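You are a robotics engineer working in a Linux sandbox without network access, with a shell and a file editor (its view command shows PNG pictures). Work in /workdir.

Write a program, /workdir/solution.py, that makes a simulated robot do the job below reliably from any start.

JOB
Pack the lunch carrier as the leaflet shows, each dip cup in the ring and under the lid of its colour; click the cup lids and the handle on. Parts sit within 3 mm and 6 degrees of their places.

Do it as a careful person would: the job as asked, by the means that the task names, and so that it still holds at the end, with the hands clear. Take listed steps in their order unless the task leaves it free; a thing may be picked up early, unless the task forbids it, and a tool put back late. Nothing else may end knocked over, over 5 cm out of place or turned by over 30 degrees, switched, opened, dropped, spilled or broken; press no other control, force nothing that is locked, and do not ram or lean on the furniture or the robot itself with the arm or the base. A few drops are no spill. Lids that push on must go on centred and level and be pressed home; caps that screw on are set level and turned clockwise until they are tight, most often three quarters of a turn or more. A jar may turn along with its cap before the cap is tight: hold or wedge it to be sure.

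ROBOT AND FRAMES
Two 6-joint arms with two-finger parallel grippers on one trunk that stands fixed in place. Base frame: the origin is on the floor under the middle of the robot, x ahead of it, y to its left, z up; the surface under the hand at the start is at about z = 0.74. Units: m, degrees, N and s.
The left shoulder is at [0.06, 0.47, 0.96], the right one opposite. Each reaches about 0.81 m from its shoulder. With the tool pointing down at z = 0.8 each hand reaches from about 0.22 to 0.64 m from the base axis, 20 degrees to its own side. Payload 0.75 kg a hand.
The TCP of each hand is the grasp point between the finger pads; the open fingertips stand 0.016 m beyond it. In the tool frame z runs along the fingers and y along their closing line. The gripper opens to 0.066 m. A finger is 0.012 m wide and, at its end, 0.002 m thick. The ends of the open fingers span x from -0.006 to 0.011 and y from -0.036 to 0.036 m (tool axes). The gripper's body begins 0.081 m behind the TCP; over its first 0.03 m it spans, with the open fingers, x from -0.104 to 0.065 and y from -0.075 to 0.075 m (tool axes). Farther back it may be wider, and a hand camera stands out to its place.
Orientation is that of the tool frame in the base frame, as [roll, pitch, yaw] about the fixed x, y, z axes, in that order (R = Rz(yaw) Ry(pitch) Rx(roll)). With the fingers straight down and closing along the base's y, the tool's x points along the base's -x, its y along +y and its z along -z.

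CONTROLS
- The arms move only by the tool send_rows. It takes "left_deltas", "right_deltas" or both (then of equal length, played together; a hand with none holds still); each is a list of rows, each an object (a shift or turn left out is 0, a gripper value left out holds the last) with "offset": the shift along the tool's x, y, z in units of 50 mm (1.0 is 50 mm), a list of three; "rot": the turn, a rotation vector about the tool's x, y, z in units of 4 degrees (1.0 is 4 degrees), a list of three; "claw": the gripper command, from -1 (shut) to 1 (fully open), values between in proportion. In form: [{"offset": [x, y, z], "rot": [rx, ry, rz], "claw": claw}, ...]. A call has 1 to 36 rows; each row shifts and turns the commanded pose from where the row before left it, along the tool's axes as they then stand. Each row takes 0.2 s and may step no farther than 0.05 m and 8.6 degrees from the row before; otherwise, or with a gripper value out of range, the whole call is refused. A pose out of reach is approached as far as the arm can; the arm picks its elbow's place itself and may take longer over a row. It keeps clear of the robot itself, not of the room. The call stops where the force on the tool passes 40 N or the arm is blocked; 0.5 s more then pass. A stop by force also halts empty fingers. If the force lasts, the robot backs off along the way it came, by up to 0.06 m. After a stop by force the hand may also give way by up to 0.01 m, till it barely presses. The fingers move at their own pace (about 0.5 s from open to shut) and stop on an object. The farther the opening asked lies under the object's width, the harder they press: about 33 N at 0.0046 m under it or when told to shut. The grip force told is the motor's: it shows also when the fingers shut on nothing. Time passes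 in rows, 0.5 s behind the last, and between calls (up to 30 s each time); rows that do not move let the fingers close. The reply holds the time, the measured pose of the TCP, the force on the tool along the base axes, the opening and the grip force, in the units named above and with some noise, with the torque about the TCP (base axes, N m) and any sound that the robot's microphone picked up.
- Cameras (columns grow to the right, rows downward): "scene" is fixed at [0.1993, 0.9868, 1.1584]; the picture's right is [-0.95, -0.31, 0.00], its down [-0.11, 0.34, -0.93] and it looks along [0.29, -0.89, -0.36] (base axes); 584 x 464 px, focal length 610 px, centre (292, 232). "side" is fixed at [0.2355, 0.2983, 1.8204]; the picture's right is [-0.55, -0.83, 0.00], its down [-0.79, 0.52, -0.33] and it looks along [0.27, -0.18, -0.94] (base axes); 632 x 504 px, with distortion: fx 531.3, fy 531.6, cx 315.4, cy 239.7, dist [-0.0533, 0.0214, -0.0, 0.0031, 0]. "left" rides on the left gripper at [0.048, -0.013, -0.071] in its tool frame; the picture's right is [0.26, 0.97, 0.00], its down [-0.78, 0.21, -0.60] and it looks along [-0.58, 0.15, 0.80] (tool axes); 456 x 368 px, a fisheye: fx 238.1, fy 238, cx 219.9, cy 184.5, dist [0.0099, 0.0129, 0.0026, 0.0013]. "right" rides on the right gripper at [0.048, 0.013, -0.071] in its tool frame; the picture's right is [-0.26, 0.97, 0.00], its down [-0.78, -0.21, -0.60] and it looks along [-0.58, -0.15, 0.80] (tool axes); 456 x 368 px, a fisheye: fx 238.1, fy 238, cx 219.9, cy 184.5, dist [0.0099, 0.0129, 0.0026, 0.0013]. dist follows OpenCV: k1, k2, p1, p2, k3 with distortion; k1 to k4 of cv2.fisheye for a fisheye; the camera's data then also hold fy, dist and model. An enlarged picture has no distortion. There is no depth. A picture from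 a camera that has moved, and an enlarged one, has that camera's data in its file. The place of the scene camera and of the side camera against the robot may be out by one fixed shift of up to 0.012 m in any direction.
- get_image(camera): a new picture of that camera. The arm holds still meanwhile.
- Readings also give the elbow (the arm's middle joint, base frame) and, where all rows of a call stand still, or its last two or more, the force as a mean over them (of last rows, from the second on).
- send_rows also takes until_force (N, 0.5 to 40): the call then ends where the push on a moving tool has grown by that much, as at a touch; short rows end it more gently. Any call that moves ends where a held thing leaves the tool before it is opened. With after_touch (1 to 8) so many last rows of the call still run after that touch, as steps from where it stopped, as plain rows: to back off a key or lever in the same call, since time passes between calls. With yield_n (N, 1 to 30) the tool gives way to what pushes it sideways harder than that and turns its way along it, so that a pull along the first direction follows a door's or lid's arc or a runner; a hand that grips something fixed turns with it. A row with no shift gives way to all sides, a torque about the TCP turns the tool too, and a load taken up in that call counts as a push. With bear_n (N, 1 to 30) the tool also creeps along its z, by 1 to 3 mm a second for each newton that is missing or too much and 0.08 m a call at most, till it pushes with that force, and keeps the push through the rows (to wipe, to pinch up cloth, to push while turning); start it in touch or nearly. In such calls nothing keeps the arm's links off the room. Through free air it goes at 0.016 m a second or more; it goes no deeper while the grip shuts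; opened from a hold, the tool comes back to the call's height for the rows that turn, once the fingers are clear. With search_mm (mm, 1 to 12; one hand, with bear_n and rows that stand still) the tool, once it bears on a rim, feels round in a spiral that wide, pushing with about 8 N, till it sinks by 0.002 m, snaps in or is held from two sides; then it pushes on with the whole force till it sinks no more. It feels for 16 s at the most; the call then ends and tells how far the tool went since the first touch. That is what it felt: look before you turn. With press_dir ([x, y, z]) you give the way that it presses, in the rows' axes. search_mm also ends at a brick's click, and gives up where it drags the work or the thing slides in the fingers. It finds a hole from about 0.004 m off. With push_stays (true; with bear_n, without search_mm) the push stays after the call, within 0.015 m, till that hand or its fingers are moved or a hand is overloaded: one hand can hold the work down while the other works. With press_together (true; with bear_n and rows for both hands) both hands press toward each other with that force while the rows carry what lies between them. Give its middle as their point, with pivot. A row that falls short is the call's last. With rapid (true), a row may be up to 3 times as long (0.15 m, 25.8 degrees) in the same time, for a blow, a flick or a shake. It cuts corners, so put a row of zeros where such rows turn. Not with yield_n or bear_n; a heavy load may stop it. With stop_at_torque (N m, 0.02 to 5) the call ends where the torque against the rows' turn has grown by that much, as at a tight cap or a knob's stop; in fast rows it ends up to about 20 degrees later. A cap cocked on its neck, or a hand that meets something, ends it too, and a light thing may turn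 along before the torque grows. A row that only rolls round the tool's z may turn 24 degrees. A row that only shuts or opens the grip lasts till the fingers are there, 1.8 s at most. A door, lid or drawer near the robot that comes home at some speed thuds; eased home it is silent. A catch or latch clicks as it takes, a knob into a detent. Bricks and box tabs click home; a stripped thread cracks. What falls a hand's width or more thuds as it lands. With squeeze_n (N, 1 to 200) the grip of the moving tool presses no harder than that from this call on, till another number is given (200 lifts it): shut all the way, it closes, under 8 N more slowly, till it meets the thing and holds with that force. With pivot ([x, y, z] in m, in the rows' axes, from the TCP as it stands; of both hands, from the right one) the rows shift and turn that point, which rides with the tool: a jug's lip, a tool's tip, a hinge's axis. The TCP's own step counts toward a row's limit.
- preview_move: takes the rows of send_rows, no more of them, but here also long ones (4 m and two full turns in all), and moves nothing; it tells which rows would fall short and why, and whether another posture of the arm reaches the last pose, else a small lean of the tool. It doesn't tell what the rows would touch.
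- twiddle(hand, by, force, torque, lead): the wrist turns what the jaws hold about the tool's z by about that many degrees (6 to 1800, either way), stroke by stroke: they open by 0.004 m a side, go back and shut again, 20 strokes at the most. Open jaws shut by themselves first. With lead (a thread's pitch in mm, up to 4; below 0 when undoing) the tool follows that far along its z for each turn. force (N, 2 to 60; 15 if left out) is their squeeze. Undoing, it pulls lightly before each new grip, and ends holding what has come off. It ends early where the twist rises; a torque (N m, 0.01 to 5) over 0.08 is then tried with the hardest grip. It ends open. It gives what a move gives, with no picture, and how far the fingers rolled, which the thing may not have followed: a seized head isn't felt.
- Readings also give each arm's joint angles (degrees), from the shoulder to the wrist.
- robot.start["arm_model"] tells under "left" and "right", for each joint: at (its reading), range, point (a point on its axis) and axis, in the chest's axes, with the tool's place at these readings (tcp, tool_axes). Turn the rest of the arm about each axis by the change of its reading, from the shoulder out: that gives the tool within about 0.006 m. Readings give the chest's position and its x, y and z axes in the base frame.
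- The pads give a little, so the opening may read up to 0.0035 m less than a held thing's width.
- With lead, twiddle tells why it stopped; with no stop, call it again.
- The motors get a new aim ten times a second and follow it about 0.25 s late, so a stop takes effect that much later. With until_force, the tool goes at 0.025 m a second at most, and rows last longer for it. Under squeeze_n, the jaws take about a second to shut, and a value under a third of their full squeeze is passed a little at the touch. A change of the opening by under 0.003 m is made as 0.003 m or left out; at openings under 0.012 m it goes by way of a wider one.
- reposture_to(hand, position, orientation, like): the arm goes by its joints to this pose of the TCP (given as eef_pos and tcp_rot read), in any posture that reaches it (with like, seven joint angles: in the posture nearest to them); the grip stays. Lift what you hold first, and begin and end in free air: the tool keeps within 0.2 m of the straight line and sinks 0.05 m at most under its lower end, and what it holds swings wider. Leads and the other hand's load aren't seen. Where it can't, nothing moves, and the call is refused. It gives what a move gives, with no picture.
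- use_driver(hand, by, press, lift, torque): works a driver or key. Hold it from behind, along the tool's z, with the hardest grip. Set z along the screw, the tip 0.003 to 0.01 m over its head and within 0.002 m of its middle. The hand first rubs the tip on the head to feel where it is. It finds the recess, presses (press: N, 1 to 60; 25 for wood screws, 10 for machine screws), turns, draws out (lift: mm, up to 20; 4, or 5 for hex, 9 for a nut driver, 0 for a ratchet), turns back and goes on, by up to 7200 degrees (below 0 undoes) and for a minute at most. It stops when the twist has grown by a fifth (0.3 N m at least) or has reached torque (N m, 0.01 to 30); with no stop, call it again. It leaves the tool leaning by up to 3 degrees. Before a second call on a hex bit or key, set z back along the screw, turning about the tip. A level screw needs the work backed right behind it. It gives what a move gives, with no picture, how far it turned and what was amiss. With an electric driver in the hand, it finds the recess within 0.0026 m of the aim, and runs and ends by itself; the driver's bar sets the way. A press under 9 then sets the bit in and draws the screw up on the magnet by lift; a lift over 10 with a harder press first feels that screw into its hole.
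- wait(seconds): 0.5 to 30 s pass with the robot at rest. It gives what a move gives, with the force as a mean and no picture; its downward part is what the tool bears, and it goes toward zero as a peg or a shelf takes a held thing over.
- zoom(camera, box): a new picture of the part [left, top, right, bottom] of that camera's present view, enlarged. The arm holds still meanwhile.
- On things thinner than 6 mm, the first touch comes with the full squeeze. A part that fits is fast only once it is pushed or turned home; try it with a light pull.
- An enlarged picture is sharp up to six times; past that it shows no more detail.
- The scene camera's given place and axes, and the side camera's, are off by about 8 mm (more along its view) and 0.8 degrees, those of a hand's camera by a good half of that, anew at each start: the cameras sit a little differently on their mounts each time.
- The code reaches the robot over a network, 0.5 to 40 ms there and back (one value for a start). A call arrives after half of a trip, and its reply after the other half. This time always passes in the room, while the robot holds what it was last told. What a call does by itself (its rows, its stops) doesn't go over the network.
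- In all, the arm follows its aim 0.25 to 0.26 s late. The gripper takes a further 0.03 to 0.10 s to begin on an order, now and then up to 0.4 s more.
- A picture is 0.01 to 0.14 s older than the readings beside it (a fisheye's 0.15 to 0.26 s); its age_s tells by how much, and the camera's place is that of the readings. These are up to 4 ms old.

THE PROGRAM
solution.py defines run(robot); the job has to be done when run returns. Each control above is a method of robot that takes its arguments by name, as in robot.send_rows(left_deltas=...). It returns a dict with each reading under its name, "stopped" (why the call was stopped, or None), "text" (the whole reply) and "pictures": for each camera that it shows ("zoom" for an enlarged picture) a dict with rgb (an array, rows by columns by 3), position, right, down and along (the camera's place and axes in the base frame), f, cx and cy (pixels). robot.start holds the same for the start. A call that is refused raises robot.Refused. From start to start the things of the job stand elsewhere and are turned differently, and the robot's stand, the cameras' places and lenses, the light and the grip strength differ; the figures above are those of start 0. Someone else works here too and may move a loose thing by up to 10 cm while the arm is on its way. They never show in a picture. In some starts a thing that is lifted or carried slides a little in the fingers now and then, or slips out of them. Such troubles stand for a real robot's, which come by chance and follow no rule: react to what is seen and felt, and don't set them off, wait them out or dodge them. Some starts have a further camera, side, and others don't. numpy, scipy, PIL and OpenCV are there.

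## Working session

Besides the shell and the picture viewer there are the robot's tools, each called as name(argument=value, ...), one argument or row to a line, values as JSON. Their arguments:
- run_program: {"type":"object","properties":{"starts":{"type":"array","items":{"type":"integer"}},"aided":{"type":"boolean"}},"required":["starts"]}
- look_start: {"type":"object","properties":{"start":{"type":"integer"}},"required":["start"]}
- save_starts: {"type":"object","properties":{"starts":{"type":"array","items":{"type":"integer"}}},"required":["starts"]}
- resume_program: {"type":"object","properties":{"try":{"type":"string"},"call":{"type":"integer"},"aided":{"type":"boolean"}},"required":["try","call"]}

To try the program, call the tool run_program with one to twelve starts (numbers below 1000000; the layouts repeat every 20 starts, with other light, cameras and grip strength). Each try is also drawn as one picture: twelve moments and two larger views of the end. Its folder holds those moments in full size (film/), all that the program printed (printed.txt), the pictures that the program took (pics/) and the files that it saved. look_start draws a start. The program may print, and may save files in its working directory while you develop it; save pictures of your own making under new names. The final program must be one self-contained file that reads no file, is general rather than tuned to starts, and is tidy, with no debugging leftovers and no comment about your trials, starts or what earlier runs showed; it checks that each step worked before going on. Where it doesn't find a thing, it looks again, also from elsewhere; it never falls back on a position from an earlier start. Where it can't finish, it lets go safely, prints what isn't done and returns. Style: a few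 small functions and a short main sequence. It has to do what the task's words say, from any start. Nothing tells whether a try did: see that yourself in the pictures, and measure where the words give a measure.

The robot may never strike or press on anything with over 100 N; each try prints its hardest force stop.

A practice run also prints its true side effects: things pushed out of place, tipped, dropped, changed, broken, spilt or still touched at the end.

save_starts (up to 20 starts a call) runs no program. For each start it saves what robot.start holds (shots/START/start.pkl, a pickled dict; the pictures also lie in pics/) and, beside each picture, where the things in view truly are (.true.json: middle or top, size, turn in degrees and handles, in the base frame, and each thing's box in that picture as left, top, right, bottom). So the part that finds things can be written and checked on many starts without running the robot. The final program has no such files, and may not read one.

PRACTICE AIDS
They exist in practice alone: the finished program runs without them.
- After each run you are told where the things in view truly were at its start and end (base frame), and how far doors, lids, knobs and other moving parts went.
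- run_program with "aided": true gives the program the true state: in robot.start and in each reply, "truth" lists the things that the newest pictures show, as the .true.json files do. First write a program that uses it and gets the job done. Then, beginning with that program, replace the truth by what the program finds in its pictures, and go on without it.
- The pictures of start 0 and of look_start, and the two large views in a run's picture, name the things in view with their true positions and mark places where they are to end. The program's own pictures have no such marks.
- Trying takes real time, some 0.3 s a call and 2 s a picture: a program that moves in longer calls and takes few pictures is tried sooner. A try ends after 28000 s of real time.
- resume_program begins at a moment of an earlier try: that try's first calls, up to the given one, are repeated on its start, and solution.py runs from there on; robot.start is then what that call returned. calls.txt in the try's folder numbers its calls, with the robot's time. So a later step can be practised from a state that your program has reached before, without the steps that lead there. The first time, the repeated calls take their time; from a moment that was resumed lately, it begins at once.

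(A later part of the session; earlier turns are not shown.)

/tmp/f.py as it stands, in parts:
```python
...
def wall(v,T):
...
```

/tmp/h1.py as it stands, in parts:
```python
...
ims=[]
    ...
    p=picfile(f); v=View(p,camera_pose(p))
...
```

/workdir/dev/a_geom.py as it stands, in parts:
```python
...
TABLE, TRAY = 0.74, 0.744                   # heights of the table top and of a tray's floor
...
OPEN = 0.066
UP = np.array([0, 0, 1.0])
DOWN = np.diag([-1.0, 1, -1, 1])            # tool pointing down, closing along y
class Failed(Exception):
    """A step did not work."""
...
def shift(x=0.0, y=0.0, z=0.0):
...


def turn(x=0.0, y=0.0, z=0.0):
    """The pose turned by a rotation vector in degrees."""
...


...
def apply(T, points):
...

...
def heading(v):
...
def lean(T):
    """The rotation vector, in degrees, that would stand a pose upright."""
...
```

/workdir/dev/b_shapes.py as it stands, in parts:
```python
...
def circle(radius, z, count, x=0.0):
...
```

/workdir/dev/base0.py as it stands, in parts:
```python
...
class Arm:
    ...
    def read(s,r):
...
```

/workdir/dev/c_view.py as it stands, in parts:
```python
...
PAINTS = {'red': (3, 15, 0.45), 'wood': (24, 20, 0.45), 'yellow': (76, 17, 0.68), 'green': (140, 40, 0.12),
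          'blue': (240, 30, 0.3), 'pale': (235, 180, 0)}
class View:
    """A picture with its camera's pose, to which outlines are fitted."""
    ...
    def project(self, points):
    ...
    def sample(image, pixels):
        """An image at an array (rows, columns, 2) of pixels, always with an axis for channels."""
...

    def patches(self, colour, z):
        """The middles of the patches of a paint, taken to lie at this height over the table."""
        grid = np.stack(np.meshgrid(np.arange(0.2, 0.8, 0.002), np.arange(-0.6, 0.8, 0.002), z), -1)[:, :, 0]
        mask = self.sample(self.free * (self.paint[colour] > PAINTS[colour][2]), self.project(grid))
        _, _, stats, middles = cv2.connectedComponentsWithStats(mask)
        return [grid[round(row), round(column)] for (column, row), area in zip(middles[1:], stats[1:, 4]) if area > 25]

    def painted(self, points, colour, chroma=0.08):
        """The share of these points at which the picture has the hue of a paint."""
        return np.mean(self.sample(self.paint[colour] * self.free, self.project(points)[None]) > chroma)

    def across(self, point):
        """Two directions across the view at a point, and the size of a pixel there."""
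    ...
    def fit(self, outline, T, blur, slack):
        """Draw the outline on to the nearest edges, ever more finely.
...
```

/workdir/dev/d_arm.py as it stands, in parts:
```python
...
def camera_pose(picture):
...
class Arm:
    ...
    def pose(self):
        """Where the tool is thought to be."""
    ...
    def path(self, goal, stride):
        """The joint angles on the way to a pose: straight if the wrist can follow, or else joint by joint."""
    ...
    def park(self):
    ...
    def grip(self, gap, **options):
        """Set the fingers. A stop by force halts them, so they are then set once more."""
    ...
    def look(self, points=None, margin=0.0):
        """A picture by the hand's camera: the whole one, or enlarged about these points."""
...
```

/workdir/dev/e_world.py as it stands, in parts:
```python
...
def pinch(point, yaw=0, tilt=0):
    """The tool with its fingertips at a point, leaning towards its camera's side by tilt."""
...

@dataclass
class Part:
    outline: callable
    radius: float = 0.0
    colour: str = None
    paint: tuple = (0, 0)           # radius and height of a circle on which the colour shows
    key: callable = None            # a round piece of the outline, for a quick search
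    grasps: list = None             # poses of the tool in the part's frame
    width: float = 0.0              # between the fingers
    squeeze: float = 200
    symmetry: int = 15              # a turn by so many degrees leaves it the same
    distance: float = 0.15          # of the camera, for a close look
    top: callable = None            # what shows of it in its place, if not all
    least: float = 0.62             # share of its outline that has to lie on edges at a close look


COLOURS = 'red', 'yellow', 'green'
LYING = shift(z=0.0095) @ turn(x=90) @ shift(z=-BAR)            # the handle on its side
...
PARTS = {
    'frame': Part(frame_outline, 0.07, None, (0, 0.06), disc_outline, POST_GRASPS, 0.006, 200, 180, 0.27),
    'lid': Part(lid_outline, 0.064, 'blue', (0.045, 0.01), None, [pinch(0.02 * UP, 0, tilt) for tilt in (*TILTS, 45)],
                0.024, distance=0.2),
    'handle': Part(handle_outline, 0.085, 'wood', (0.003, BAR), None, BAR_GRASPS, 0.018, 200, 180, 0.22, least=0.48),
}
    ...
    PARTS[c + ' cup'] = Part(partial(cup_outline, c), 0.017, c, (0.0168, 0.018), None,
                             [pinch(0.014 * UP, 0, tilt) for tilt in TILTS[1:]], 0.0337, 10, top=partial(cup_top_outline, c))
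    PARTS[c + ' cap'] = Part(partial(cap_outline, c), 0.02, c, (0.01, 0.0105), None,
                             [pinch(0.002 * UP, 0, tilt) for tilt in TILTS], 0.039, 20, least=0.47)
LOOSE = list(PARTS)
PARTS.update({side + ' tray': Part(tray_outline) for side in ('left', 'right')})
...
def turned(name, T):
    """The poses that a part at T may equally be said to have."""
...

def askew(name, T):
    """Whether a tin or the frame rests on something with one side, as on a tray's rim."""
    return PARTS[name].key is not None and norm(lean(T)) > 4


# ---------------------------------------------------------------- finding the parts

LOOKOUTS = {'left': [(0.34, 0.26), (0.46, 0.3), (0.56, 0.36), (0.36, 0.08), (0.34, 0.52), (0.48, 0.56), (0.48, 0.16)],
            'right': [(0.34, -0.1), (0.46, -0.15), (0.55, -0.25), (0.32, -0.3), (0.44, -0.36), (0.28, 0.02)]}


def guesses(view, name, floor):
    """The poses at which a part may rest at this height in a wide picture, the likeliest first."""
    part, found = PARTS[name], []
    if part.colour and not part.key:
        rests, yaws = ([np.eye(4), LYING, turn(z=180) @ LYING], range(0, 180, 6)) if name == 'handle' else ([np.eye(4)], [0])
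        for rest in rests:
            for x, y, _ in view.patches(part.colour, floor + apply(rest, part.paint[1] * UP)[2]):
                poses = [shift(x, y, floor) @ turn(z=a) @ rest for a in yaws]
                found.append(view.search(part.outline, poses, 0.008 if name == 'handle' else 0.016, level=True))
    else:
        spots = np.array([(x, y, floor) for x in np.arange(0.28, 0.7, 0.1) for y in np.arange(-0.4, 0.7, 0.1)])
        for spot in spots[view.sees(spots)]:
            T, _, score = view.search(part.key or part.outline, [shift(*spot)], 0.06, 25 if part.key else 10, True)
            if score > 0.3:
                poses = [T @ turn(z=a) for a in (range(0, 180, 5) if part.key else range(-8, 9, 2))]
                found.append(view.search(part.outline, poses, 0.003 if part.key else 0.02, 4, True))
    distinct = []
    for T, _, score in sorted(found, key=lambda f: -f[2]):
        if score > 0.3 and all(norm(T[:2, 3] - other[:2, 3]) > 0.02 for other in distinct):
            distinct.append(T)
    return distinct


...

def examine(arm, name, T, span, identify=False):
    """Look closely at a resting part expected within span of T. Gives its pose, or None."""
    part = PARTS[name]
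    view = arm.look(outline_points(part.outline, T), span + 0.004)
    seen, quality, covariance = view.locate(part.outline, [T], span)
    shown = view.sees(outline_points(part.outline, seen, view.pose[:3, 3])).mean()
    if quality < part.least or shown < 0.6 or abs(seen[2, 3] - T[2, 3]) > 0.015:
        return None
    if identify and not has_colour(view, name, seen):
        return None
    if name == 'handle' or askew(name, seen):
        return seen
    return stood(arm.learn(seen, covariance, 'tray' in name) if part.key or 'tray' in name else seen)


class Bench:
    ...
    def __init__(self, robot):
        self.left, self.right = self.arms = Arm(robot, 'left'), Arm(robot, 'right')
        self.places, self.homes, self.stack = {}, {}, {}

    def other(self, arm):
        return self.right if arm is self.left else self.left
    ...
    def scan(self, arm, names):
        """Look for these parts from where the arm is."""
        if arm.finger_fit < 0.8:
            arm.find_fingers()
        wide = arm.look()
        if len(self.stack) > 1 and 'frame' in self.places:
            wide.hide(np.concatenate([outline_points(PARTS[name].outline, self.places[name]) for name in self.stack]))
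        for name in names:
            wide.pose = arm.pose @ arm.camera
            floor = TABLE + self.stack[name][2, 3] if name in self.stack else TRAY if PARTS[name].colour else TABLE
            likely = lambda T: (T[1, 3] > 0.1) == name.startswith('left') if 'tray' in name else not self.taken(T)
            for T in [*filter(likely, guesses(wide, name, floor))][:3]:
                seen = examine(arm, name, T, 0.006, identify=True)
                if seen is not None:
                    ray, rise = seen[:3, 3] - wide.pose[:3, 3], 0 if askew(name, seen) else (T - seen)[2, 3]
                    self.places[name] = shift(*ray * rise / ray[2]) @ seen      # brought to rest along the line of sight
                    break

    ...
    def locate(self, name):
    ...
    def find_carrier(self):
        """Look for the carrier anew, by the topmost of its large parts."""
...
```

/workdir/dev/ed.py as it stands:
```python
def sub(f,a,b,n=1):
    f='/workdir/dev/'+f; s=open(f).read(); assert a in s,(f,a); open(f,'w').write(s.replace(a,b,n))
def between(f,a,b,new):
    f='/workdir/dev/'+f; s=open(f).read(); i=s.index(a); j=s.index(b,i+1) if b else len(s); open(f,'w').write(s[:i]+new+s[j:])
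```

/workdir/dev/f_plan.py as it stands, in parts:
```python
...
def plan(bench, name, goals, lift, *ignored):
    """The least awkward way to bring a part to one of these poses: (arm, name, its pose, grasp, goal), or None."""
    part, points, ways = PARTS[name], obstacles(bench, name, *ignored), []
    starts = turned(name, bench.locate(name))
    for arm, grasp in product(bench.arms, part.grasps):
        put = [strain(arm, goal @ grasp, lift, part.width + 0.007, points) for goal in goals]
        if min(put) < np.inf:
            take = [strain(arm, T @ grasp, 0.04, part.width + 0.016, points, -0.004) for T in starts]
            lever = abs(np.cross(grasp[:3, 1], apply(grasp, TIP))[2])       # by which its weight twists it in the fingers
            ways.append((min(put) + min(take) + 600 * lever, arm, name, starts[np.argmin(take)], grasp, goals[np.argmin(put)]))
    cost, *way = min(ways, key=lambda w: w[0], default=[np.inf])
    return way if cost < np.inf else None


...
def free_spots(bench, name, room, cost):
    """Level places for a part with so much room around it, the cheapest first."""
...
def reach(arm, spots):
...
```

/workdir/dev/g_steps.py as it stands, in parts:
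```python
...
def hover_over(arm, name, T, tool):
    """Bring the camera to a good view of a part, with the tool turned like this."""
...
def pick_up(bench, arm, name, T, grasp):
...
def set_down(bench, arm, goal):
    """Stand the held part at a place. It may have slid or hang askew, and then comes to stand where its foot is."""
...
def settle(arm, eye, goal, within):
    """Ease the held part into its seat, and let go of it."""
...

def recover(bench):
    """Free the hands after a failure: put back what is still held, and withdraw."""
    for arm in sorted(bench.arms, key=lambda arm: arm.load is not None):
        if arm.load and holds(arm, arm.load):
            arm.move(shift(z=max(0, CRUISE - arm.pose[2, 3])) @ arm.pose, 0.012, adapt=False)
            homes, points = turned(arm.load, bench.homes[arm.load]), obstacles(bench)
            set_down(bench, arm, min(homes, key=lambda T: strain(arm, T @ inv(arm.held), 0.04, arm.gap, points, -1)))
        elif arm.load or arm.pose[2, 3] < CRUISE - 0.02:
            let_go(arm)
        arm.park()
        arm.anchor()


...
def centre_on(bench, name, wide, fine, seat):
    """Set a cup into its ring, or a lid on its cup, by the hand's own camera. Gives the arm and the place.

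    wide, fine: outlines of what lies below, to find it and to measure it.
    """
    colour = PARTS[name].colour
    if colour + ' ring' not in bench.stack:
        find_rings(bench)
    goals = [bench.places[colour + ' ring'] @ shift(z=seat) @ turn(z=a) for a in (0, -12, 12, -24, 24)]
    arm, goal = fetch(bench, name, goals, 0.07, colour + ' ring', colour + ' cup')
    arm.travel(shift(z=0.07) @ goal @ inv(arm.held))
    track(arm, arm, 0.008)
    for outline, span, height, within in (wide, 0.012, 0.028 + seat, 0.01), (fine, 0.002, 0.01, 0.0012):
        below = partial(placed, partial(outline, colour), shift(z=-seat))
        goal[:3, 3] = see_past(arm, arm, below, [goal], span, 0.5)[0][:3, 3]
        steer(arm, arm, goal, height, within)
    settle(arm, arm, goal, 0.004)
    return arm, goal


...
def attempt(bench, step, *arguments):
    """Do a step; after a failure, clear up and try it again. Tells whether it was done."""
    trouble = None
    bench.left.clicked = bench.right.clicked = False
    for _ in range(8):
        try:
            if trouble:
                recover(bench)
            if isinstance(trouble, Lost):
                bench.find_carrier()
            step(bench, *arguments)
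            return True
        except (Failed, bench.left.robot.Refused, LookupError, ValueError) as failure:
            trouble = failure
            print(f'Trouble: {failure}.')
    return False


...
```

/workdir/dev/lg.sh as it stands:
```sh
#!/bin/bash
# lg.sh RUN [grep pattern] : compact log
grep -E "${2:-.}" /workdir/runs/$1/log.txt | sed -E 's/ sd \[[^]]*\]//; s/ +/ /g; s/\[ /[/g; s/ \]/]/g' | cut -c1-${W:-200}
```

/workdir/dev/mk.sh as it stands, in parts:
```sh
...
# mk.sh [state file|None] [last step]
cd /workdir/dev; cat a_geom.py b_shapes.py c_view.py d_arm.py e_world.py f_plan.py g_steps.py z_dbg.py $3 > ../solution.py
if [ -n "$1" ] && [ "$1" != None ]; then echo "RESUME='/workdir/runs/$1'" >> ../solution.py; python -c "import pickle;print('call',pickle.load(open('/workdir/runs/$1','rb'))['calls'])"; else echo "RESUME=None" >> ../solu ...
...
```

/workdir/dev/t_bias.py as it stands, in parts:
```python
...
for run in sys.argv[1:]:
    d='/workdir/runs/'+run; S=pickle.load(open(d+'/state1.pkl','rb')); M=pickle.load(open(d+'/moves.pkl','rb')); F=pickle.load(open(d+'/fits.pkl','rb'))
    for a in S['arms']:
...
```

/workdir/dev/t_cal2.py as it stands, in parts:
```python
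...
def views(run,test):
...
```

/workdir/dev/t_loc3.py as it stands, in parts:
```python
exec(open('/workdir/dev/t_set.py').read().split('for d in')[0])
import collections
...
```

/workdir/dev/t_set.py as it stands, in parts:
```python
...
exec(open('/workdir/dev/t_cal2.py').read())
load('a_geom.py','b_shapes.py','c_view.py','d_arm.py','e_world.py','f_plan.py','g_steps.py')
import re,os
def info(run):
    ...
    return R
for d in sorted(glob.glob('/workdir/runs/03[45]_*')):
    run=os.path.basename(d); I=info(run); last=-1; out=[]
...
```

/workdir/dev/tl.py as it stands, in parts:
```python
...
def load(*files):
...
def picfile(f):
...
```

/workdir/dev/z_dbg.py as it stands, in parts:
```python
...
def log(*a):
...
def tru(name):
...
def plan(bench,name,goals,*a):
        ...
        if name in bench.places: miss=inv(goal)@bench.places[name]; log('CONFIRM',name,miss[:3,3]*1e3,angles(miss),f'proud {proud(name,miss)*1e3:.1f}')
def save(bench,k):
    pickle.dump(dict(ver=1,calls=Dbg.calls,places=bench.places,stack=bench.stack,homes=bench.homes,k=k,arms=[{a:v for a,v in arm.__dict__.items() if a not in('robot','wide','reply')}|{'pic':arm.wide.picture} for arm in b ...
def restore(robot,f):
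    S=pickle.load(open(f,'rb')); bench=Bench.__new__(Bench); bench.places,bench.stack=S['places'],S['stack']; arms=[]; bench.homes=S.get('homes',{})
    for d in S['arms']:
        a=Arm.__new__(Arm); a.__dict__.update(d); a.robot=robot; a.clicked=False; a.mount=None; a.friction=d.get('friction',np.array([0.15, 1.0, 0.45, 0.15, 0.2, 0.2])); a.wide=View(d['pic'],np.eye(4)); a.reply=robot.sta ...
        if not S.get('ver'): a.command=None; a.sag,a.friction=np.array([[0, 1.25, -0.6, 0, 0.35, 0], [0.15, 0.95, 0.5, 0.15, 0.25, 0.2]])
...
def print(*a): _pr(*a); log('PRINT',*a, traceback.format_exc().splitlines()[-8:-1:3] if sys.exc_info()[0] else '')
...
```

View /tmp/m.png

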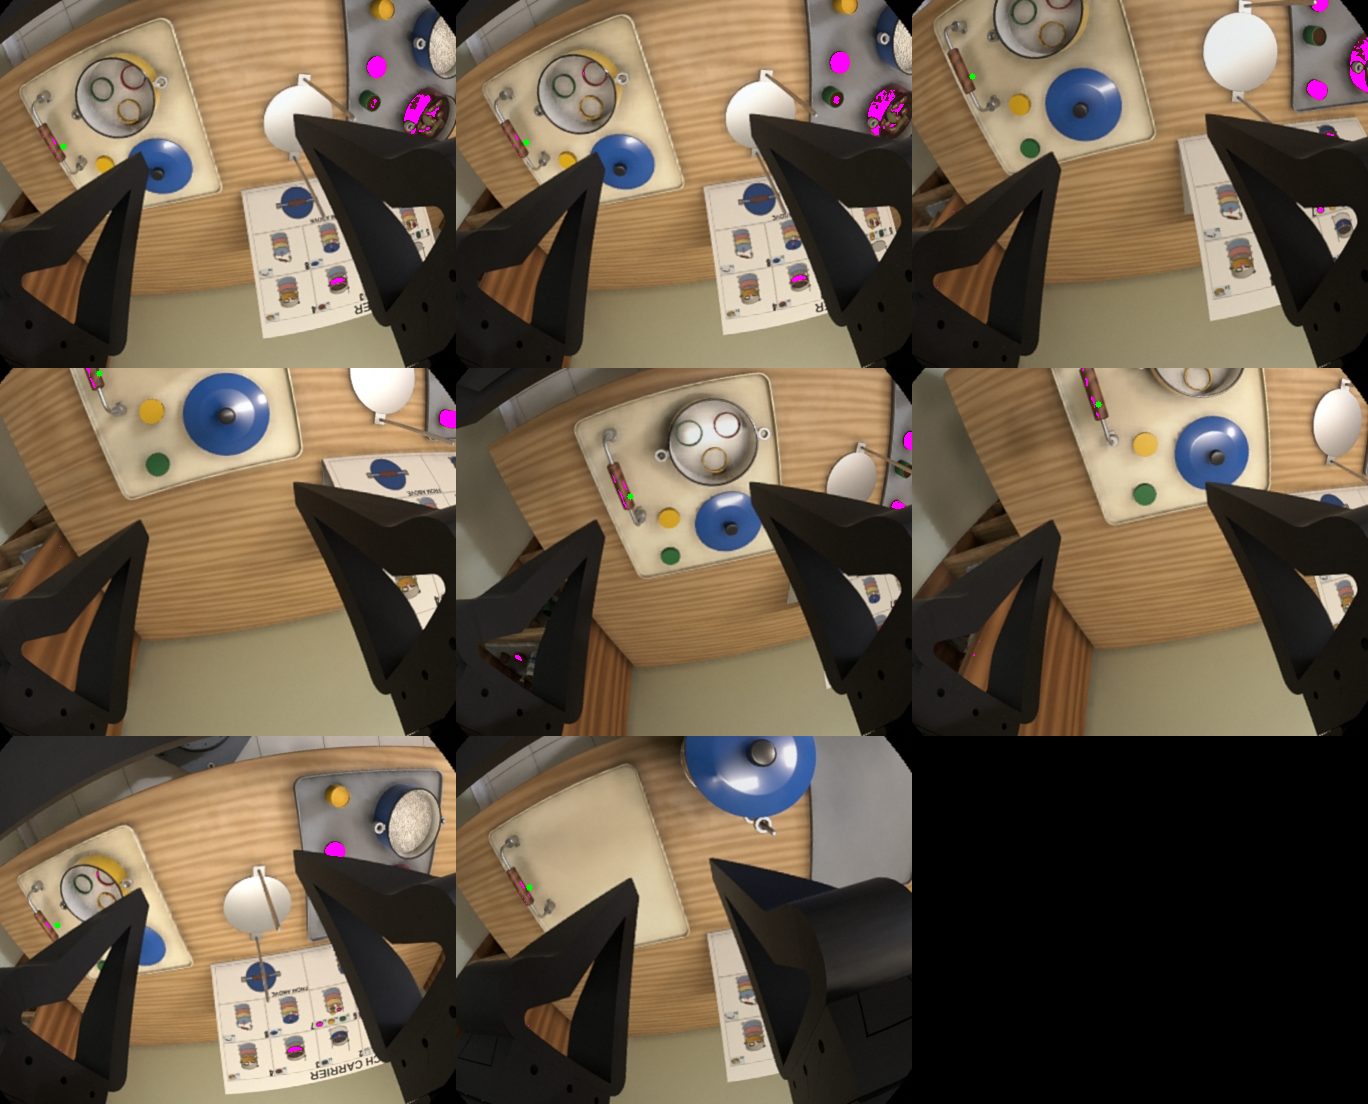

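```bash
cd /workdir/dev; cat > /tmp/h2.py <<'E'
exec(open('/workdir/dev/t_set.py').read().split('for d in sorted')[0])
import collections
R=collections.defaultdict(list)
P0=dict(PAINTS)
for d in sorted(glob.glob('/workdir/runs/03[5-9]_*')+glob.glob('/workdir/runs/040_*')):
    if not os.path.exists(d+'/state1.pkl'): continue
    S=pickle.load(open(d+'/state1.pkl','rb')); places=S['places']
    if 'handle' not in places: places['handle']=shift(.375,-.39,.744)
    for f in sorted(glob.glob(d+'/pics/*_right.png')+glob.glob(d+'/pics/*_left.png')):
        n=int(os.path.basename(f)[:3])
        if n==0: continue
        p=picfile(f); 
        if n>75: continue
        v=View(p,camera_pose(p))
        if v.pose[2,3]<1.05: continue
        for name,T in places.items():
            part=PARTS[name]
            if not part.colour or part.key: continue
            c=apply(T,part.paint[1]*UP); px=v.project([c])[0]
            if not(30<px[0]<426 and 30<px[1]<338) or norm(c-v.pose[:3,3])>.5: continue
            x,y=map(int,px)
            if p['rgb'][y-12:y+13,x-12:x+13].max(2).min()<22 and (p['rgb'][y-12:y+13,x-12:x+13].max(2)<45).mean()>.25: continue
            row=[]
            for lv in 1,.85,.7,.55:
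                PAINTS[part.colour]=(*P0[part.colour][:2],P0[part.colour][2]*lv)
                q=v.patches(part.colour,c[2]); row+=[min([norm(a[:2]-c[:2]) for a in q]+[1])<.03,len(q)]
            PAINTS[part.colour]=P0[part.colour]
            R[name,os.path.basename(d)].append(row)
for name in sorted({k[0] for k in R}):
    A=np.array([np.mean(r,0) for k,r in R.items() if k[0]==name])
    print(name,len(A),'recall',A[:,::2].mean(0).round(2).tolist(),'worst',np.sort(A[:,::2],0)[:3].T.round(2).tolist(),'n',A[:,1::2].mean(0).round(1).tolist())
E
OMP_NUM_THREADS=1 timeout 550 python /tmp/h2.py
```

```text
green cap 40 recall [0.85, 0.85, 0.85, 0.85] worst [[0.0, 0.0, 0.0], [0.0, 0.0, 0.0], [0.0, 0.0, 0.0], [0.0, 0.0, 0.0]] n [2.0, 2.1, 2.3, 2.5]
green cup 50 recall [0.8, 0.82, 0.82, 0.83] worst [[0.2, 0.5, 0.5], [0.2, 0.5, 0.5], [0.2, 0.5, 0.5], [0.2, 0.5, 0.5]] n [1.5, 1.6, 1.6, 1.8]
handle 50 recall [0.65, 0.79, 0.8, 0.83] worst [[0.0, 0.0, 0.0], [0.0, 0.0, 0.0], [0.0, 0.0, 0.0], [0.0, 0.0, 0.0]] n [3.4, 4.6, 6.3, 8.0]
lid 50 recall [0.86, 0.87, 0.88, 0.88] worst [[0.0, 0.0, 0.25], [0.0, 0.25, 0.33], [0.25, 0.33, 0.33], [0.0, 0.25, 0.33]] n [2.5, 2.8, 2.9, 3.0]
red cap 50 recall [0.97, 0.98, 0.98, 0.98] worst [[0.5, 0.6, 0.75], [0.75, 0.75, 0.75], [0.75, 0.75, 0.75], [0.75, 0.75, 0.75]] n [3.9, 4.2, 4.4, 4.8]
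red cup 50 recall [0.89, 0.9, 0.9, 0.9] worst [[0.0, 0.0, 0.17], [0.0, 0.0, 0.17], [0.0, 0.0, 0.17], [0.0, 0.0, 0.17]] n [3.7, 4.1, 4.4, 4.8]
yellow cap 45 recall [0.89, 0.92, 0.95, 0.91] worst [[0.0, 0.0, 0.0], [0.0, 0.0, 0.5], [0.0, 0.5, 0.5], [0.0, 0.0, 0.0]] n [1.4, 1.6, 2.4, 7.0]
yellow cup 50 recall [0.77, 0.9, 0.96, 0.97] worst [[0.0, 0.0, 0.0], [0.0, 0.2, 0.33], [0.2, 0.5, 0.75], [0.5, 0.6, 0.8]] n [3.3, 3.6, 3.5, 7.8]
```

```bash
cd /workdir/dev; python - <<'E'
from ed import *
between('c_view.py','    def patches(','    def painted(','''    def patches(self, colour, z):
        """The middles of the strong and the faint patches of a paint, taken to lie at this height."""
        grid = np.stack(np.meshgrid(np.arange(0.2, 0.8, 0.002), np.arange(-0.6, 0.8, 0.002), z), -1)[:, :, 0]
        pixels, spots = self.project(grid), []
        for share in 1, 0.72:
            mask = self.sample(self.free * (self.paint[colour] > share * PAINTS[colour][2]), pixels)
            _, _, stats, middles = cv2.connectedComponentsWithStats(mask)
            new = [grid[round(row), round(column)] for (column, row), area in zip(middles[1:], stats[1:, 4]) if area > 25]
            spots += [spot for spot in new if all(norm(spot - old) > 0.006 for old in spots)]
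        return spots

''')
E
OMP_NUM_THREADS=1 python /tmp/h1.py | grep -v "^\[\["; W=220 ./lg.sh 040_start49 "fit#.*red cap|PRINT|plan red cap" | cut -c1-190 | sed -n 1,30p
```

```text
038_right.png [170 150 118] 62.048794 0.22070937
[([357.0, -412.0, 744.0], [0.0, 0.0, 0.0]), ([477.0, 283.0, 754.0], [-12.0, -56.0, 0.0]), ([650.0, -582.0, 744.0], [0.0, 0.0, 0.0]), ([435.0, 231.0, 754.0], [43.0, -38.0, 0.0]), ([370.0, -510.0, 754.0], [57.0, -0.0, 0.0]), ([704.0, 58.0, 744.0], [0.0, 0.0, 0.0]), ([501.0, 313.0, 754.0], [-43.0, 38.0, 0.0])]
041_right.png [160 142 111] 63.058254 0.22490628
[([357.0, -415.0, 744.0], [0.0, 0.0, 0.0]), ([371.0, -508.0, 754.0], [57.0, 6.0, -0.0]), ([502.0, 228.0, 744.0], [0.0, 0.0, 0.0]), ([446.0, 227.0, 754.0], [50.0, -29.0, 0.0]), ([486.0, 289.0, 754.0], [-23.0, -52.0, 0.0]), ([704.0, 54.0, 744.0], [0.0, 0.0, 0.0]), ([499.0, 314.0, 754.0], [-46.0, 34.0, 0.0])]
048_right.png [137 119  92] 61.115147 0.23578542
[([359.0, -405.0, 744.0], [0.0, 0.0, 0.0]), ([343.0, -494.0, 754.0], [57.0, -0.0, 0.0]), ([495.0, 306.0, 754.0], [-29.0, -50.0, 0.0]), ([574.0, 240.0, 754.0], [34.0, 46.0, -0.0]), ([614.0, 168.0, 744.0], [0.0, 0.0, 0.0])]
053_right.png [119  79  52] 41.859985 0.38206565
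[]
055_right.png [115  76  50] 42.21709 0.38522503
[([353.0, -398.0, 744.0], [0.0, 0.0, 0.0]), ([369.0, -464.0, 754.0], [57.0, -0.0, 0.0]), ([369.0, -360.0, 754.0], [-57.0, 0.0, 0.0]), ([628.0, -594.0, 744.0], [0.0, 0.0, 0.0]), ([473.0, 147.0, 754.0], [-12.0, -56.0, 0.0]), ([496.0, 88.0, 744.0], [0.0, 0.0, 0.0])]
059_right.png [115  85  69] 32.714508 0.28925824
[([360.0, -344.0, 754.0], [-57.0, 0.0, 0.0]), ([358.0, -390.0, 744.0], [0.0, 0.0, 0.0]), ([360.0, -448.0, 754.0], [57.0, -0.0, 0.0])]
062_right.png [180 160 126] 62.697865 0.22100213
[([368.0, -428.0, 744.0], [0.0, 0.0, 0.0]), ([388.0, -434.0, 754.0], [-57.0, 0.0, 0.0]), ([388.0, -538.0, 754.0], [57.0, -0.0, 0.0])]
629_right.png [151 134 105] 63.382126 0.2236762
[([363.0, -413.0, 744.0], [0.0, 0.0, 0.0]), ([372.0, -508.0, 754.0], [57.0, -0.0, 0.0])]
[14 7s] fit#6 examine<scan red cap q 0.74 [449.8 339.8 740.] yaw -0.0 lean [-0.8 0.9] moved [-0.9 1.1 -4.] | true [447. 335. 749.] yaw -90.0 tilt 0 foot [0.744, 0.755]
[300 497s] PRINT Trouble: the red cup has moved. [" arm, goal = fetch(bench, name, goals, 0.07, colour + ' ring', colour + ' cup')", ' pick_up(bench, *way[:-1])', " raise Failed(f'the {name}
[402 643s] plan red cap 0.2s left start [447.8 338.4 744.] yaw 75.0 lean [-0. 0.] axis [0.0, 0.0, -1.0] goal [322.7 100. 865.1] yaw -149.1 lean [-0. -0.] clear 38 4
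[407 654s] fit#117 examine<pick_up red cap q 0.62 [446.8 336.9 742.7] yaw 75.0 lean [-0.9 -0.] moved [-0.9 -1.6 -1.3] | true [447. 335. 749.] yaw -90.0 tilt 0 foot [0.744, 0.755]
[410 656s] fit#118 pick_up<fetch red cap q 0.72 [446.5 336.7 743.5] yaw 75.0 lean [-0.1 -0.1] moved [-0.4 0.2 0.7] | true [447. 335. 749.] yaw -90.0 tilt 0 foot [0.744, 0.755]
[415 665s] PRINT Trouble: the left arm stopped: stopped in row 9 (left hand): the held thing left the tool; the commanded pose is now the measured one. [' self.send(poses + [poses[-1]])', ' 
[423 675s] fit#119 examine<scan red cap q 0.70 [500.3 326.9 738.1] yaw -0.1 lean [-3.9 1.1] moved [2.9 6.2 -5.9] | true [496. 322. 749.] yaw -119.0 tilt 180 foot [0.744, 0.755]
[424 675s] fit#120 examine<scan red cap q 0.64 [321.3 100.9 858.9] yaw -149.1 lean [2. 2.2] moved [-1.3 0.9 -6.2] | true [496. 322. 749.] yaw -119.0 tilt 180 foot [0.744, 0.755]
[424 675s] plan red cap 1.3s left start [319.7 105.2 865.1] yaw 15.9 lean [0. 0.] axis [0.0, 0.0, -1.0] goal [322.7 100. 865.1] yaw -149.1 lean [-0. -0.] clear 2 4
[428 681s] fit#121 examine<pick_up red cap q 0.73 [321.9 97. 852.9] yaw 15.9 lean [3.1 -1.5] moved [2.3 -8.3 -12.2] | true [496. 322. 749.] yaw -119.0 tilt 180 foot [0.744, 0.755]
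[428 681s] PRINT Trouble: the red cap has to be taken in another way. [" arm, goal = fetch(bench, name, goals, 0.07, colour + ' ring', colour + ' cup')", ' pick_up(bench, *way[:-1])', " rais
[432 687s] plan red cap 0.2s left start [322.6 98.3 852.8] yaw 30.9 lean [0. -0.] axis [0.0, 0.0, -1.0] goal [322.7 100. 865.1] yaw -149.1 lean [-0. -0.] clear -2 4
[436 692s] fit#122 examine<pick_up red cap q 0.71 [322.3 96.4 854.] yaw 30.9 lean [3.3 -1.1] moved [-0.3 -1.9 1.2] | true [496. 322. 749.] yaw -119.0 tilt 180 foot [0.744, 0.755]
[436 692s] PRINT Trouble: the red cap has to be taken in another way. [" arm, goal = fetch(bench, name, goals, 0.07, colour + ' ring', colour + ' cup')", ' pick_up(bench, *way[:-1])', " rais
[440 699s] plan red cap 0.2s left start [322.7 97.8 854.] yaw 30.9 lean [0. -0.] axis [0.0, 0.0, -1.0] goal [322.7 100. 865.1] yaw -149.1 lean [-0. -0.] clear -2 4
[444 704s] fit#123 examine<pick_up red cap q 0.73 [322.1 96.4 854.3] yaw 30.9 lean [1.3 1.3] moved [-0.6 -1.4 0.3] | true [496. 322. 749.] yaw -119.0 tilt 180 foot [0.744, 0.755]
[444 704s] PRINT Trouble: the red cap has to be taken in another way. [" arm, goal = fetch(bench, name, goals, 0.07, colour + ' ring', colour + ' cup')", ' pick_up(bench, *way[:-1])', " rais
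[448 711s] plan red cap 0.2s left start [321.6 97. 854.3] yaw 30.9 lean [0. 0.] axis [0.0, 0.0, -1.0] goal [322.7 100. 865.1] yaw -149.1 lean [-0. -0.] clear -2 4
[452 716s] fit#124 examine<pick_up red cap q 0.72 [321.9 97. 854.2] yaw 31.0 lean [1.7 1.9] moved [0.3 -0. -0.1] | true [496. 322. 749.] yaw -119.0 tilt 180 foot [0.744, 0.755]
[452 716s] PRINT Trouble: the red cap has to be taken in another way. [" arm, goal = fetch(bench, name, goals, 0.07, colour + ' ring', colour + ' cup')", ' pick_up(bench, *way[:-1])', " rais
[456 723s] plan red cap 0.2s left start [321.1 97.8 854.2] yaw 30.9 lean [0. 0.] axis [0.0, 0.0, -1.0] goal [322.7 100. 865.1] yaw -149.1 lean [-0. -0.] clear -1 4
[460 728s] fit#125 examine<pick_up red cap q 0.72 [321.8 96.8 854.5] yaw 30.9 lean [2.4 -0.2] moved [0.7 -1. 0.3] | true [496. 322. 749.] yaw -119.0 tilt 180 foot [0.744, 0.755]
[460 728s] PRINT Trouble: the red cap has to be taken in another way. [" arm, goal = fetch(bench, name, goals, 0.07, colour + ' ring', colour + ' cup')", ' pick_up(bench, *way[:-1])', " rais
[464 735s] plan red cap 0.2s left start [321.9 97.8 854.5] yaw 30.9 lean [0. -0.] axis [0.0, 0.0, -1.0] goal [322.7 100. 865.1] yaw -149.1 lean [-0. -0.] clear -2 4
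[468 740s] fit#126 examine<pick_up red cap q 0.72 [321.8 96.9 853.9] yaw 30.9 lean [0.9 0.3] moved [-0. -0.9 -0.6] | true [496. 322. 749.] yaw -119.0 tilt 180 foot [0.744, 0.755]
[468 740s] PRINT Trouble: the red cap has to be taken in another way. [" arm, goal = fetch(bench, name, goals, 0.07, colour + ' ring', colour + ' cup')", ' pick_up(bench, *way[:-1])', " rais
[472 747s] plan red cap 0.2s left start [321.7 97.3 853.9] yaw 30.9 lean [0. 0.] axis [0.0, 0.0, -1.0] goal [322.7 100. 865.1] yaw -149.1 lean [-0. -0.] clear -2 4
[476 752s] fit#127 examine<pick_up red cap q 0.72 [322.1 96.4 854.4] yaw 30.9 lean [2.2 -0.4] moved [0.3 -0.9 0.5] | true [496. 322. 749.] yaw -119.0 tilt 180 foot [0.744, 0.755]
[476 752s] PRINT Trouble: the red cap has to be taken in another way. [" arm, goal = fetch(bench, name, goals, 0.07, colour + ' ring', colour + ' cup')", ' pick_up(bench, *way[:-1])', " rais
[476 752s] PRINT NOT DONE 8 ['red cap'] 
```

```bash
cd /workdir/runs/040_start49; ls pics | grep -E "^(40[5-9]|41|42[0-4])" | tr '\n' ' '; python /workdir/mont.py 3 1 pics/407_zoom.png pics/423_zoom.png pics/422_left.png f0117.jpg f0119.jpg f0006.jpg
```

```text
405_zoom.json 405_zoom.png 408_zoom.json 408_zoom.png 411_zoom.json 411_zoom.png 416_zoom.json 416_zoom.png 419_zoom.json 419_zoom.png Traceback (most recent call last):
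  File "/workdir/mont.py", line 13, in <module>
    mont(sys.argv[3:],'/tmp/m.png',int(sys.argv[1]),float(sys.argv[2]))
    ~~~~^^^^^^^^^^^^^^^^^^^^^^^^^^^^^^^^^^^^^^^^^^^^^^^^^^^^^^^^^^^^^^^
  File "/workdir/mont.py", line 4, in mont
    ims=[Image.open(f).convert('RGB') for f in files]
         ~~~~~~~~~~^^^
    fp = builtins.open(filename, "rb")
FileNotFoundError: [Errno 2] No such file or directory: 'pics/407_zoom.png'
```

View /tmp/m.png

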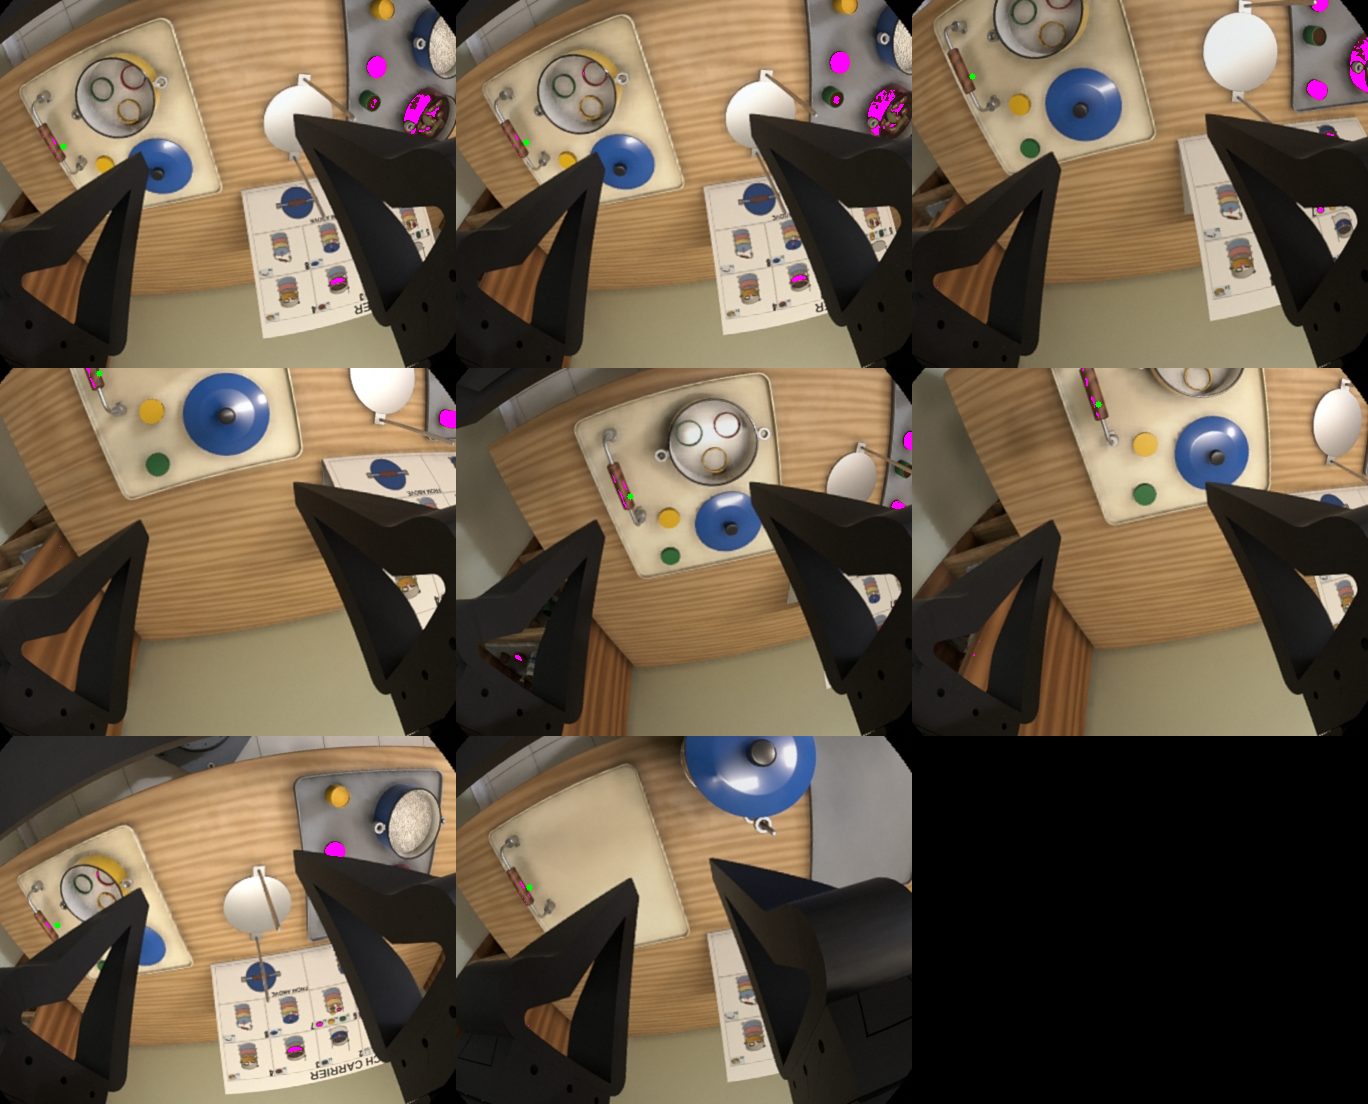

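```bash
cd /workdir/runs/040_start49; python /workdir/mont.py 3 0.8 f0117.jpg f0119.jpg f0006.jpg pics/416_zoom.png pics/419_zoom.png pics/411_zoom.png
```

```text
(no output)
```

View /tmp/m.png

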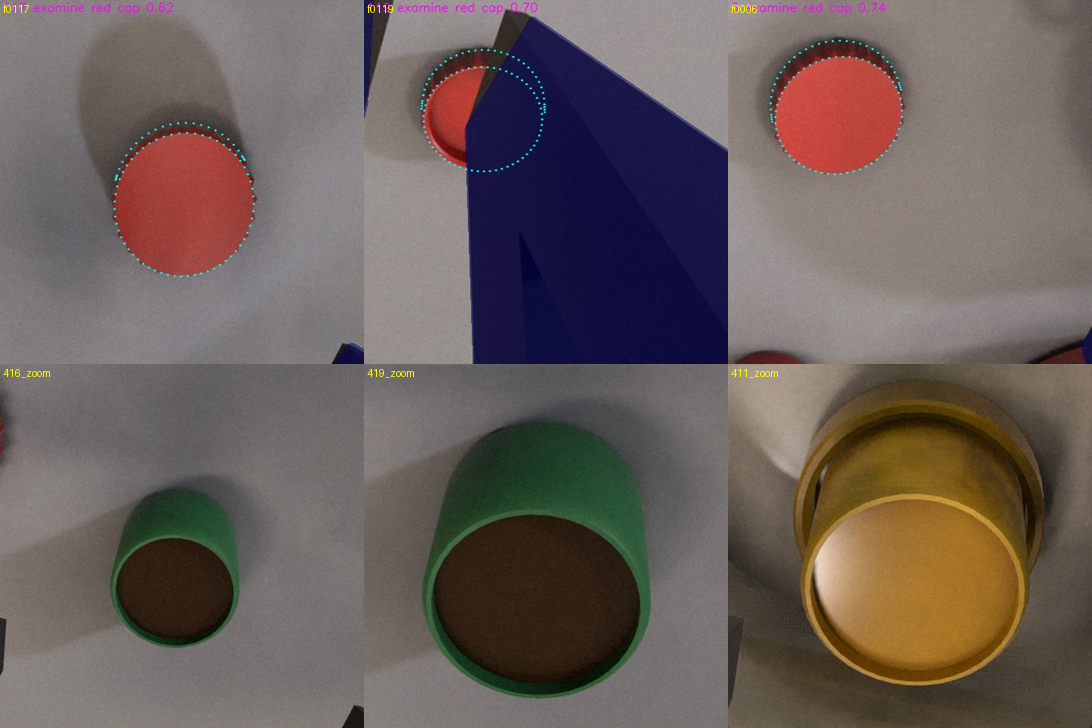

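```bash
cd /workdir/dev; mkdir -p bak041; cp ?_*.py bak041/; python - <<'E'
from ed import *
# parts
sub('d_arm.py','''@dataclass
class Part:''','''def upturned(height):
    return shift(z=height) @ turn(x=180)


def on_side(radius, middle):
    """A round part lying with its top towards x and this height of it over the origin."""
    return shift(z=radius) @ turn(y=90) @ shift(z=-middle)


@dataclass
class Part:''')
sub('d_arm.py','''    least: float = 0.62             # share of its outline that has to lie on edges at a close look
''','''    least: float = 0.62             # share of its outline that has to lie on edges at a close look
    height: float = 0.0             # of a part that is small enough to be turned over
    lying: tuple = ()               # its poses on its side
''')
sub('d_arm.py',"BAR_GRASPS, 0.018, 200, 180, 0.22, least=0.48),","BAR_GRASPS, 0.018, 200, 180, 0.22, least=0.48,\n                   lying=(LYING, turn(z=180) @ LYING)),")
sub('d_arm.py',"0.0337, 10, top=partial(cup_top_outline, c))","0.0337, 10,\n                             top=partial(cup_top_outline, c), height=0.027, lying=(on_side(0.0169, 0.0135),))")
sub('d_arm.py',"0.039, 20, least=0.47)","0.039, 20,\n                             least=0.47, height=0.0105, lying=(on_side(0.0197, 0.005),))")
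sub('d_arm.py','''def askew(name, T):
    """Whether a tin or the frame rests on something with one side, as on a tray's rim."""
    return PARTS[name].key is not None and norm(lean(T)) > 4
''','''def askew(name, T):
    """Whether a tin or the frame rests on something with one side, as on a tray's rim."""
    return PARTS[name].key is not None and norm(lean(T)) > 4


def fallen(T):
    return T[2, 2] < 0.7


def turning_grasps(height):
    """Grasps for a small part on either end or on its side; those at 45 degrees serve for a quarter turn."""
    return [end @ pinch(point, 0, tilt) for end in (np.eye(4), upturned(height))
            for point, tilt in (((0, 0, height / 2 - 0.003), 12), ((0.003, 0, height / 2), 45), ((0.004, 0, height / 2), 90))]
''')
# world
sub('e_world.py','''def guesses(view, name, floor):''','''def guesses(view, name, floor, upset):''')
sub('e_world.py','''        rests, yaws = ([np.eye(4), LYING, turn(z=180) @ LYING], range(0, 180, 6)) if name == 'handle' else ([np.eye(4)], [0])
        for rest in rests:
''','''        for rest in np.eye(4), *part.lying * (upset or name == 'handle'):
            yaws = range(0, 180, 6) if fallen(rest) or name == 'handle' else [0]
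''')
sub('e_world.py',"    if name == 'handle' or askew(name, seen):","    if name == 'handle' or askew(name, seen) or fallen(seen):")
sub('e_world.py',"        self.places, self.homes, self.stack = {}, {}, {}\n","        self.places, self.homes, self.stack = {}, {}, {}\n        self.upset = set()                  # small parts that may have fallen over\n")
sub('e_world.py',"guesses(wide, name, floor))]","guesses(wide, name, floor, name in self.upset))]")
sub('e_world.py','''def examine(arm''','''def hollow(view, name, T):
    """Whether the upper end of a small part shows a rim with an inner wall."""
    part = PARTS[name]
    rings = [apply(T, circle(part.radius - inward, part.height, 60)[0]) for inward in np.arange(0.0022, 0.007, 0.0004)]
    return np.percentile(np.ptp(view.sample(view.layers['dark'], view.project(rings)), axis=0), 80) > 0.25


def examine(arm''')
# plan
sub('f_plan.py',"    for arm, grasp in product(bench.arms, part.grasps):\n","    turning = part.height and (fallen(starts[0]) or fallen(goals[0]))\n    for arm, grasp in product(bench.arms, turning_grasps(part.height) if turning else part.grasps):\n")
# steps
sub('g_steps.py','''def recover(bench):''','''def inspect(bench, name):
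    """Look down on a small part from close by, to tell how it lies. Gives the arm that is nearest to it."""
    part, T = PARTS[name], bench.locate(name)
    middle = apply(T, part.height / 2 * UP)
    arm = min(bench.arms, key=lambda arm: norm(middle - arm.shoulder))
    bench.other(arm).park()
    arm.grip(OPEN)
    hover_over(arm, name, T, turn(z=heading(middle - arm.shoulder)) @ DOWN)
    view, spot = arm.look(middle[None], 0.05), shift(*middle[:2], TRAY) @ turn(z=heading(T[:, 2]))
    options = [spot], [spot @ turn(z=a) @ part.lying[0] for a in range(-90, 90, 10)]
    T, quality, _ = max((view.locate(part.outline, poses, 0.02, 1) for poses in options), key=lambda fit: fit[1])
    del bench.places[name]
    if quality < part.least:
        raise Failed(f'the {name} is not where it fell')
    wrong_end = not fallen(T) and hollow(view, name, T) != name.endswith('cup')
    bench.places[name] = T @ upturned(part.height) if wrong_end else T
    return arm


def stand_up(bench, name):
    """Bring a small part that fell over back on its foot: by way of its side, at a place with room to turn it."""
    part = PARTS[name]
    for _ in range(7):
        arm = inspect(bench, name)
        if not fallen(bench.places[name]):
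            return bench.upset.remove(name)
        spot = free_spots(bench, name, 0.1, lambda spots: abs(reach(arm, spots) - 0.42))[0]
        sides = [spot @ turn(z=heading(spot[:3, 3] - arm.shoulder) + a) @ part.lying[0] for a in (90, -90, 70, -70, 110, -110)]
        ways = (plan(bench, name, [T for goal in goals for T in turned(name, goal)], 0.035)
                for goals in ([spot], sides, [spot @ upturned(part.height)]))
        way = next(filter(None, ways), None)
        if way:
            pick_up(bench, *way[:-1])
            set_down(bench, way[0], way[-1])
    raise Failed(f'the {name} cannot be stood up')


def recover(bench):''')
sub('g_steps.py','''            if isinstance(trouble, Lost):
                bench.find_carrier()
''','''                bench.upset |= {name for name in bench.homes if PARTS[name].height and name not in bench.places}
                for name in sorted(bench.upset):
                    stand_up(bench, name)
            if isinstance(trouble, Lost):
                bench.find_carrier()
''')
sub('g_steps.py',"    settle(arm, arm, goal, 0.004)\n","    settle(arm, arm, goal, 0.005)\n")
sub('z_dbg.py',"bench.homes=S.get('homes',{})","bench.homes=S.get('homes',{}); bench.upset=set()")
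sub('z_dbg.py',"def save(bench,k):","""_h=hollow
def hollow(view,name,T):
    part=PARTS[name]
    rings=[apply(T,circle(part.radius-inward,part.height,60)[0]) for inward in np.arange(0.0022,0.007,0.0004)]
    r=_h(view,name,T); log('HOLLOW',name,r,np.percentile(np.ptp(view.sample(view.layers['dark'],view.project(rings)),axis=0),[50,80,95])*100,tru(name)); return r
def save(bench,k):""")
E
cat > /tmp/h3.py <<'E'
exec(open('/workdir/dev/t_set.py').read().split('for d in sorted')[0])
import collections
R=collections.defaultdict(list)
for d in sorted(glob.glob('/workdir/runs/03[6-9]_*')+glob.glob('/workdir/runs/040_*')):
    run=os.path.basename(d); 
    if not os.path.exists(d+'/fits.pkl'): continue
    I=info(run)
    for v,f in views(run,lambda f:f['who']=='examine' and f['name'][-3:] in('cup','cap') and f['q']>.5 and I.get(f['n'],('',))[0]=='examine<pick_up'):
        part=PARTS[f['name']]; T=f['T']
        rings=[apply(T,circle(part.radius-inward,part.height,60)[0]) for inward in np.arange(0.0022,0.007,0.0004)]
        R[f['name']].append((np.percentile(np.ptp(v.sample(v.layers['dark'],v.project(rings)),axis=0),80),run,f['n']))
for n,r in R.items():
    r.sort(); print(n,len(r),np.percentile([a[0] for a in r],[0,5,50,95,100])*100,r[0][1:],r[-1][1:],r[-2][1:])
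E
OMP_NUM_THREADS=1 timeout 550 python /tmp/h3.py
```

```text
Traceback (most recent call last):
  File "<stdin>", line 3, in <module>
  File "/workdir/dev/ed.py", line 2, in sub
    f='/workdir/dev/'+f; s=open(f).read(); assert a in s,(f,a); open(f,'w').write(s.replace(a,b,n))
                                                  ^^^^^^
AssertionError: ('/workdir/dev/d_arm.py', '@dataclass\nclass Part:')
Traceback (most recent call last):
  File "/tmp/h3.py", line 10, in <module>
    rings=[apply(T,circle(part.radius-inward,part.height,60)[0]) for inward in np.arange(0.0022,0.007,0.0004)]
                                             ^^^^^^^^^^^
AttributeError: 'Part' object has no attribute 'height'
```

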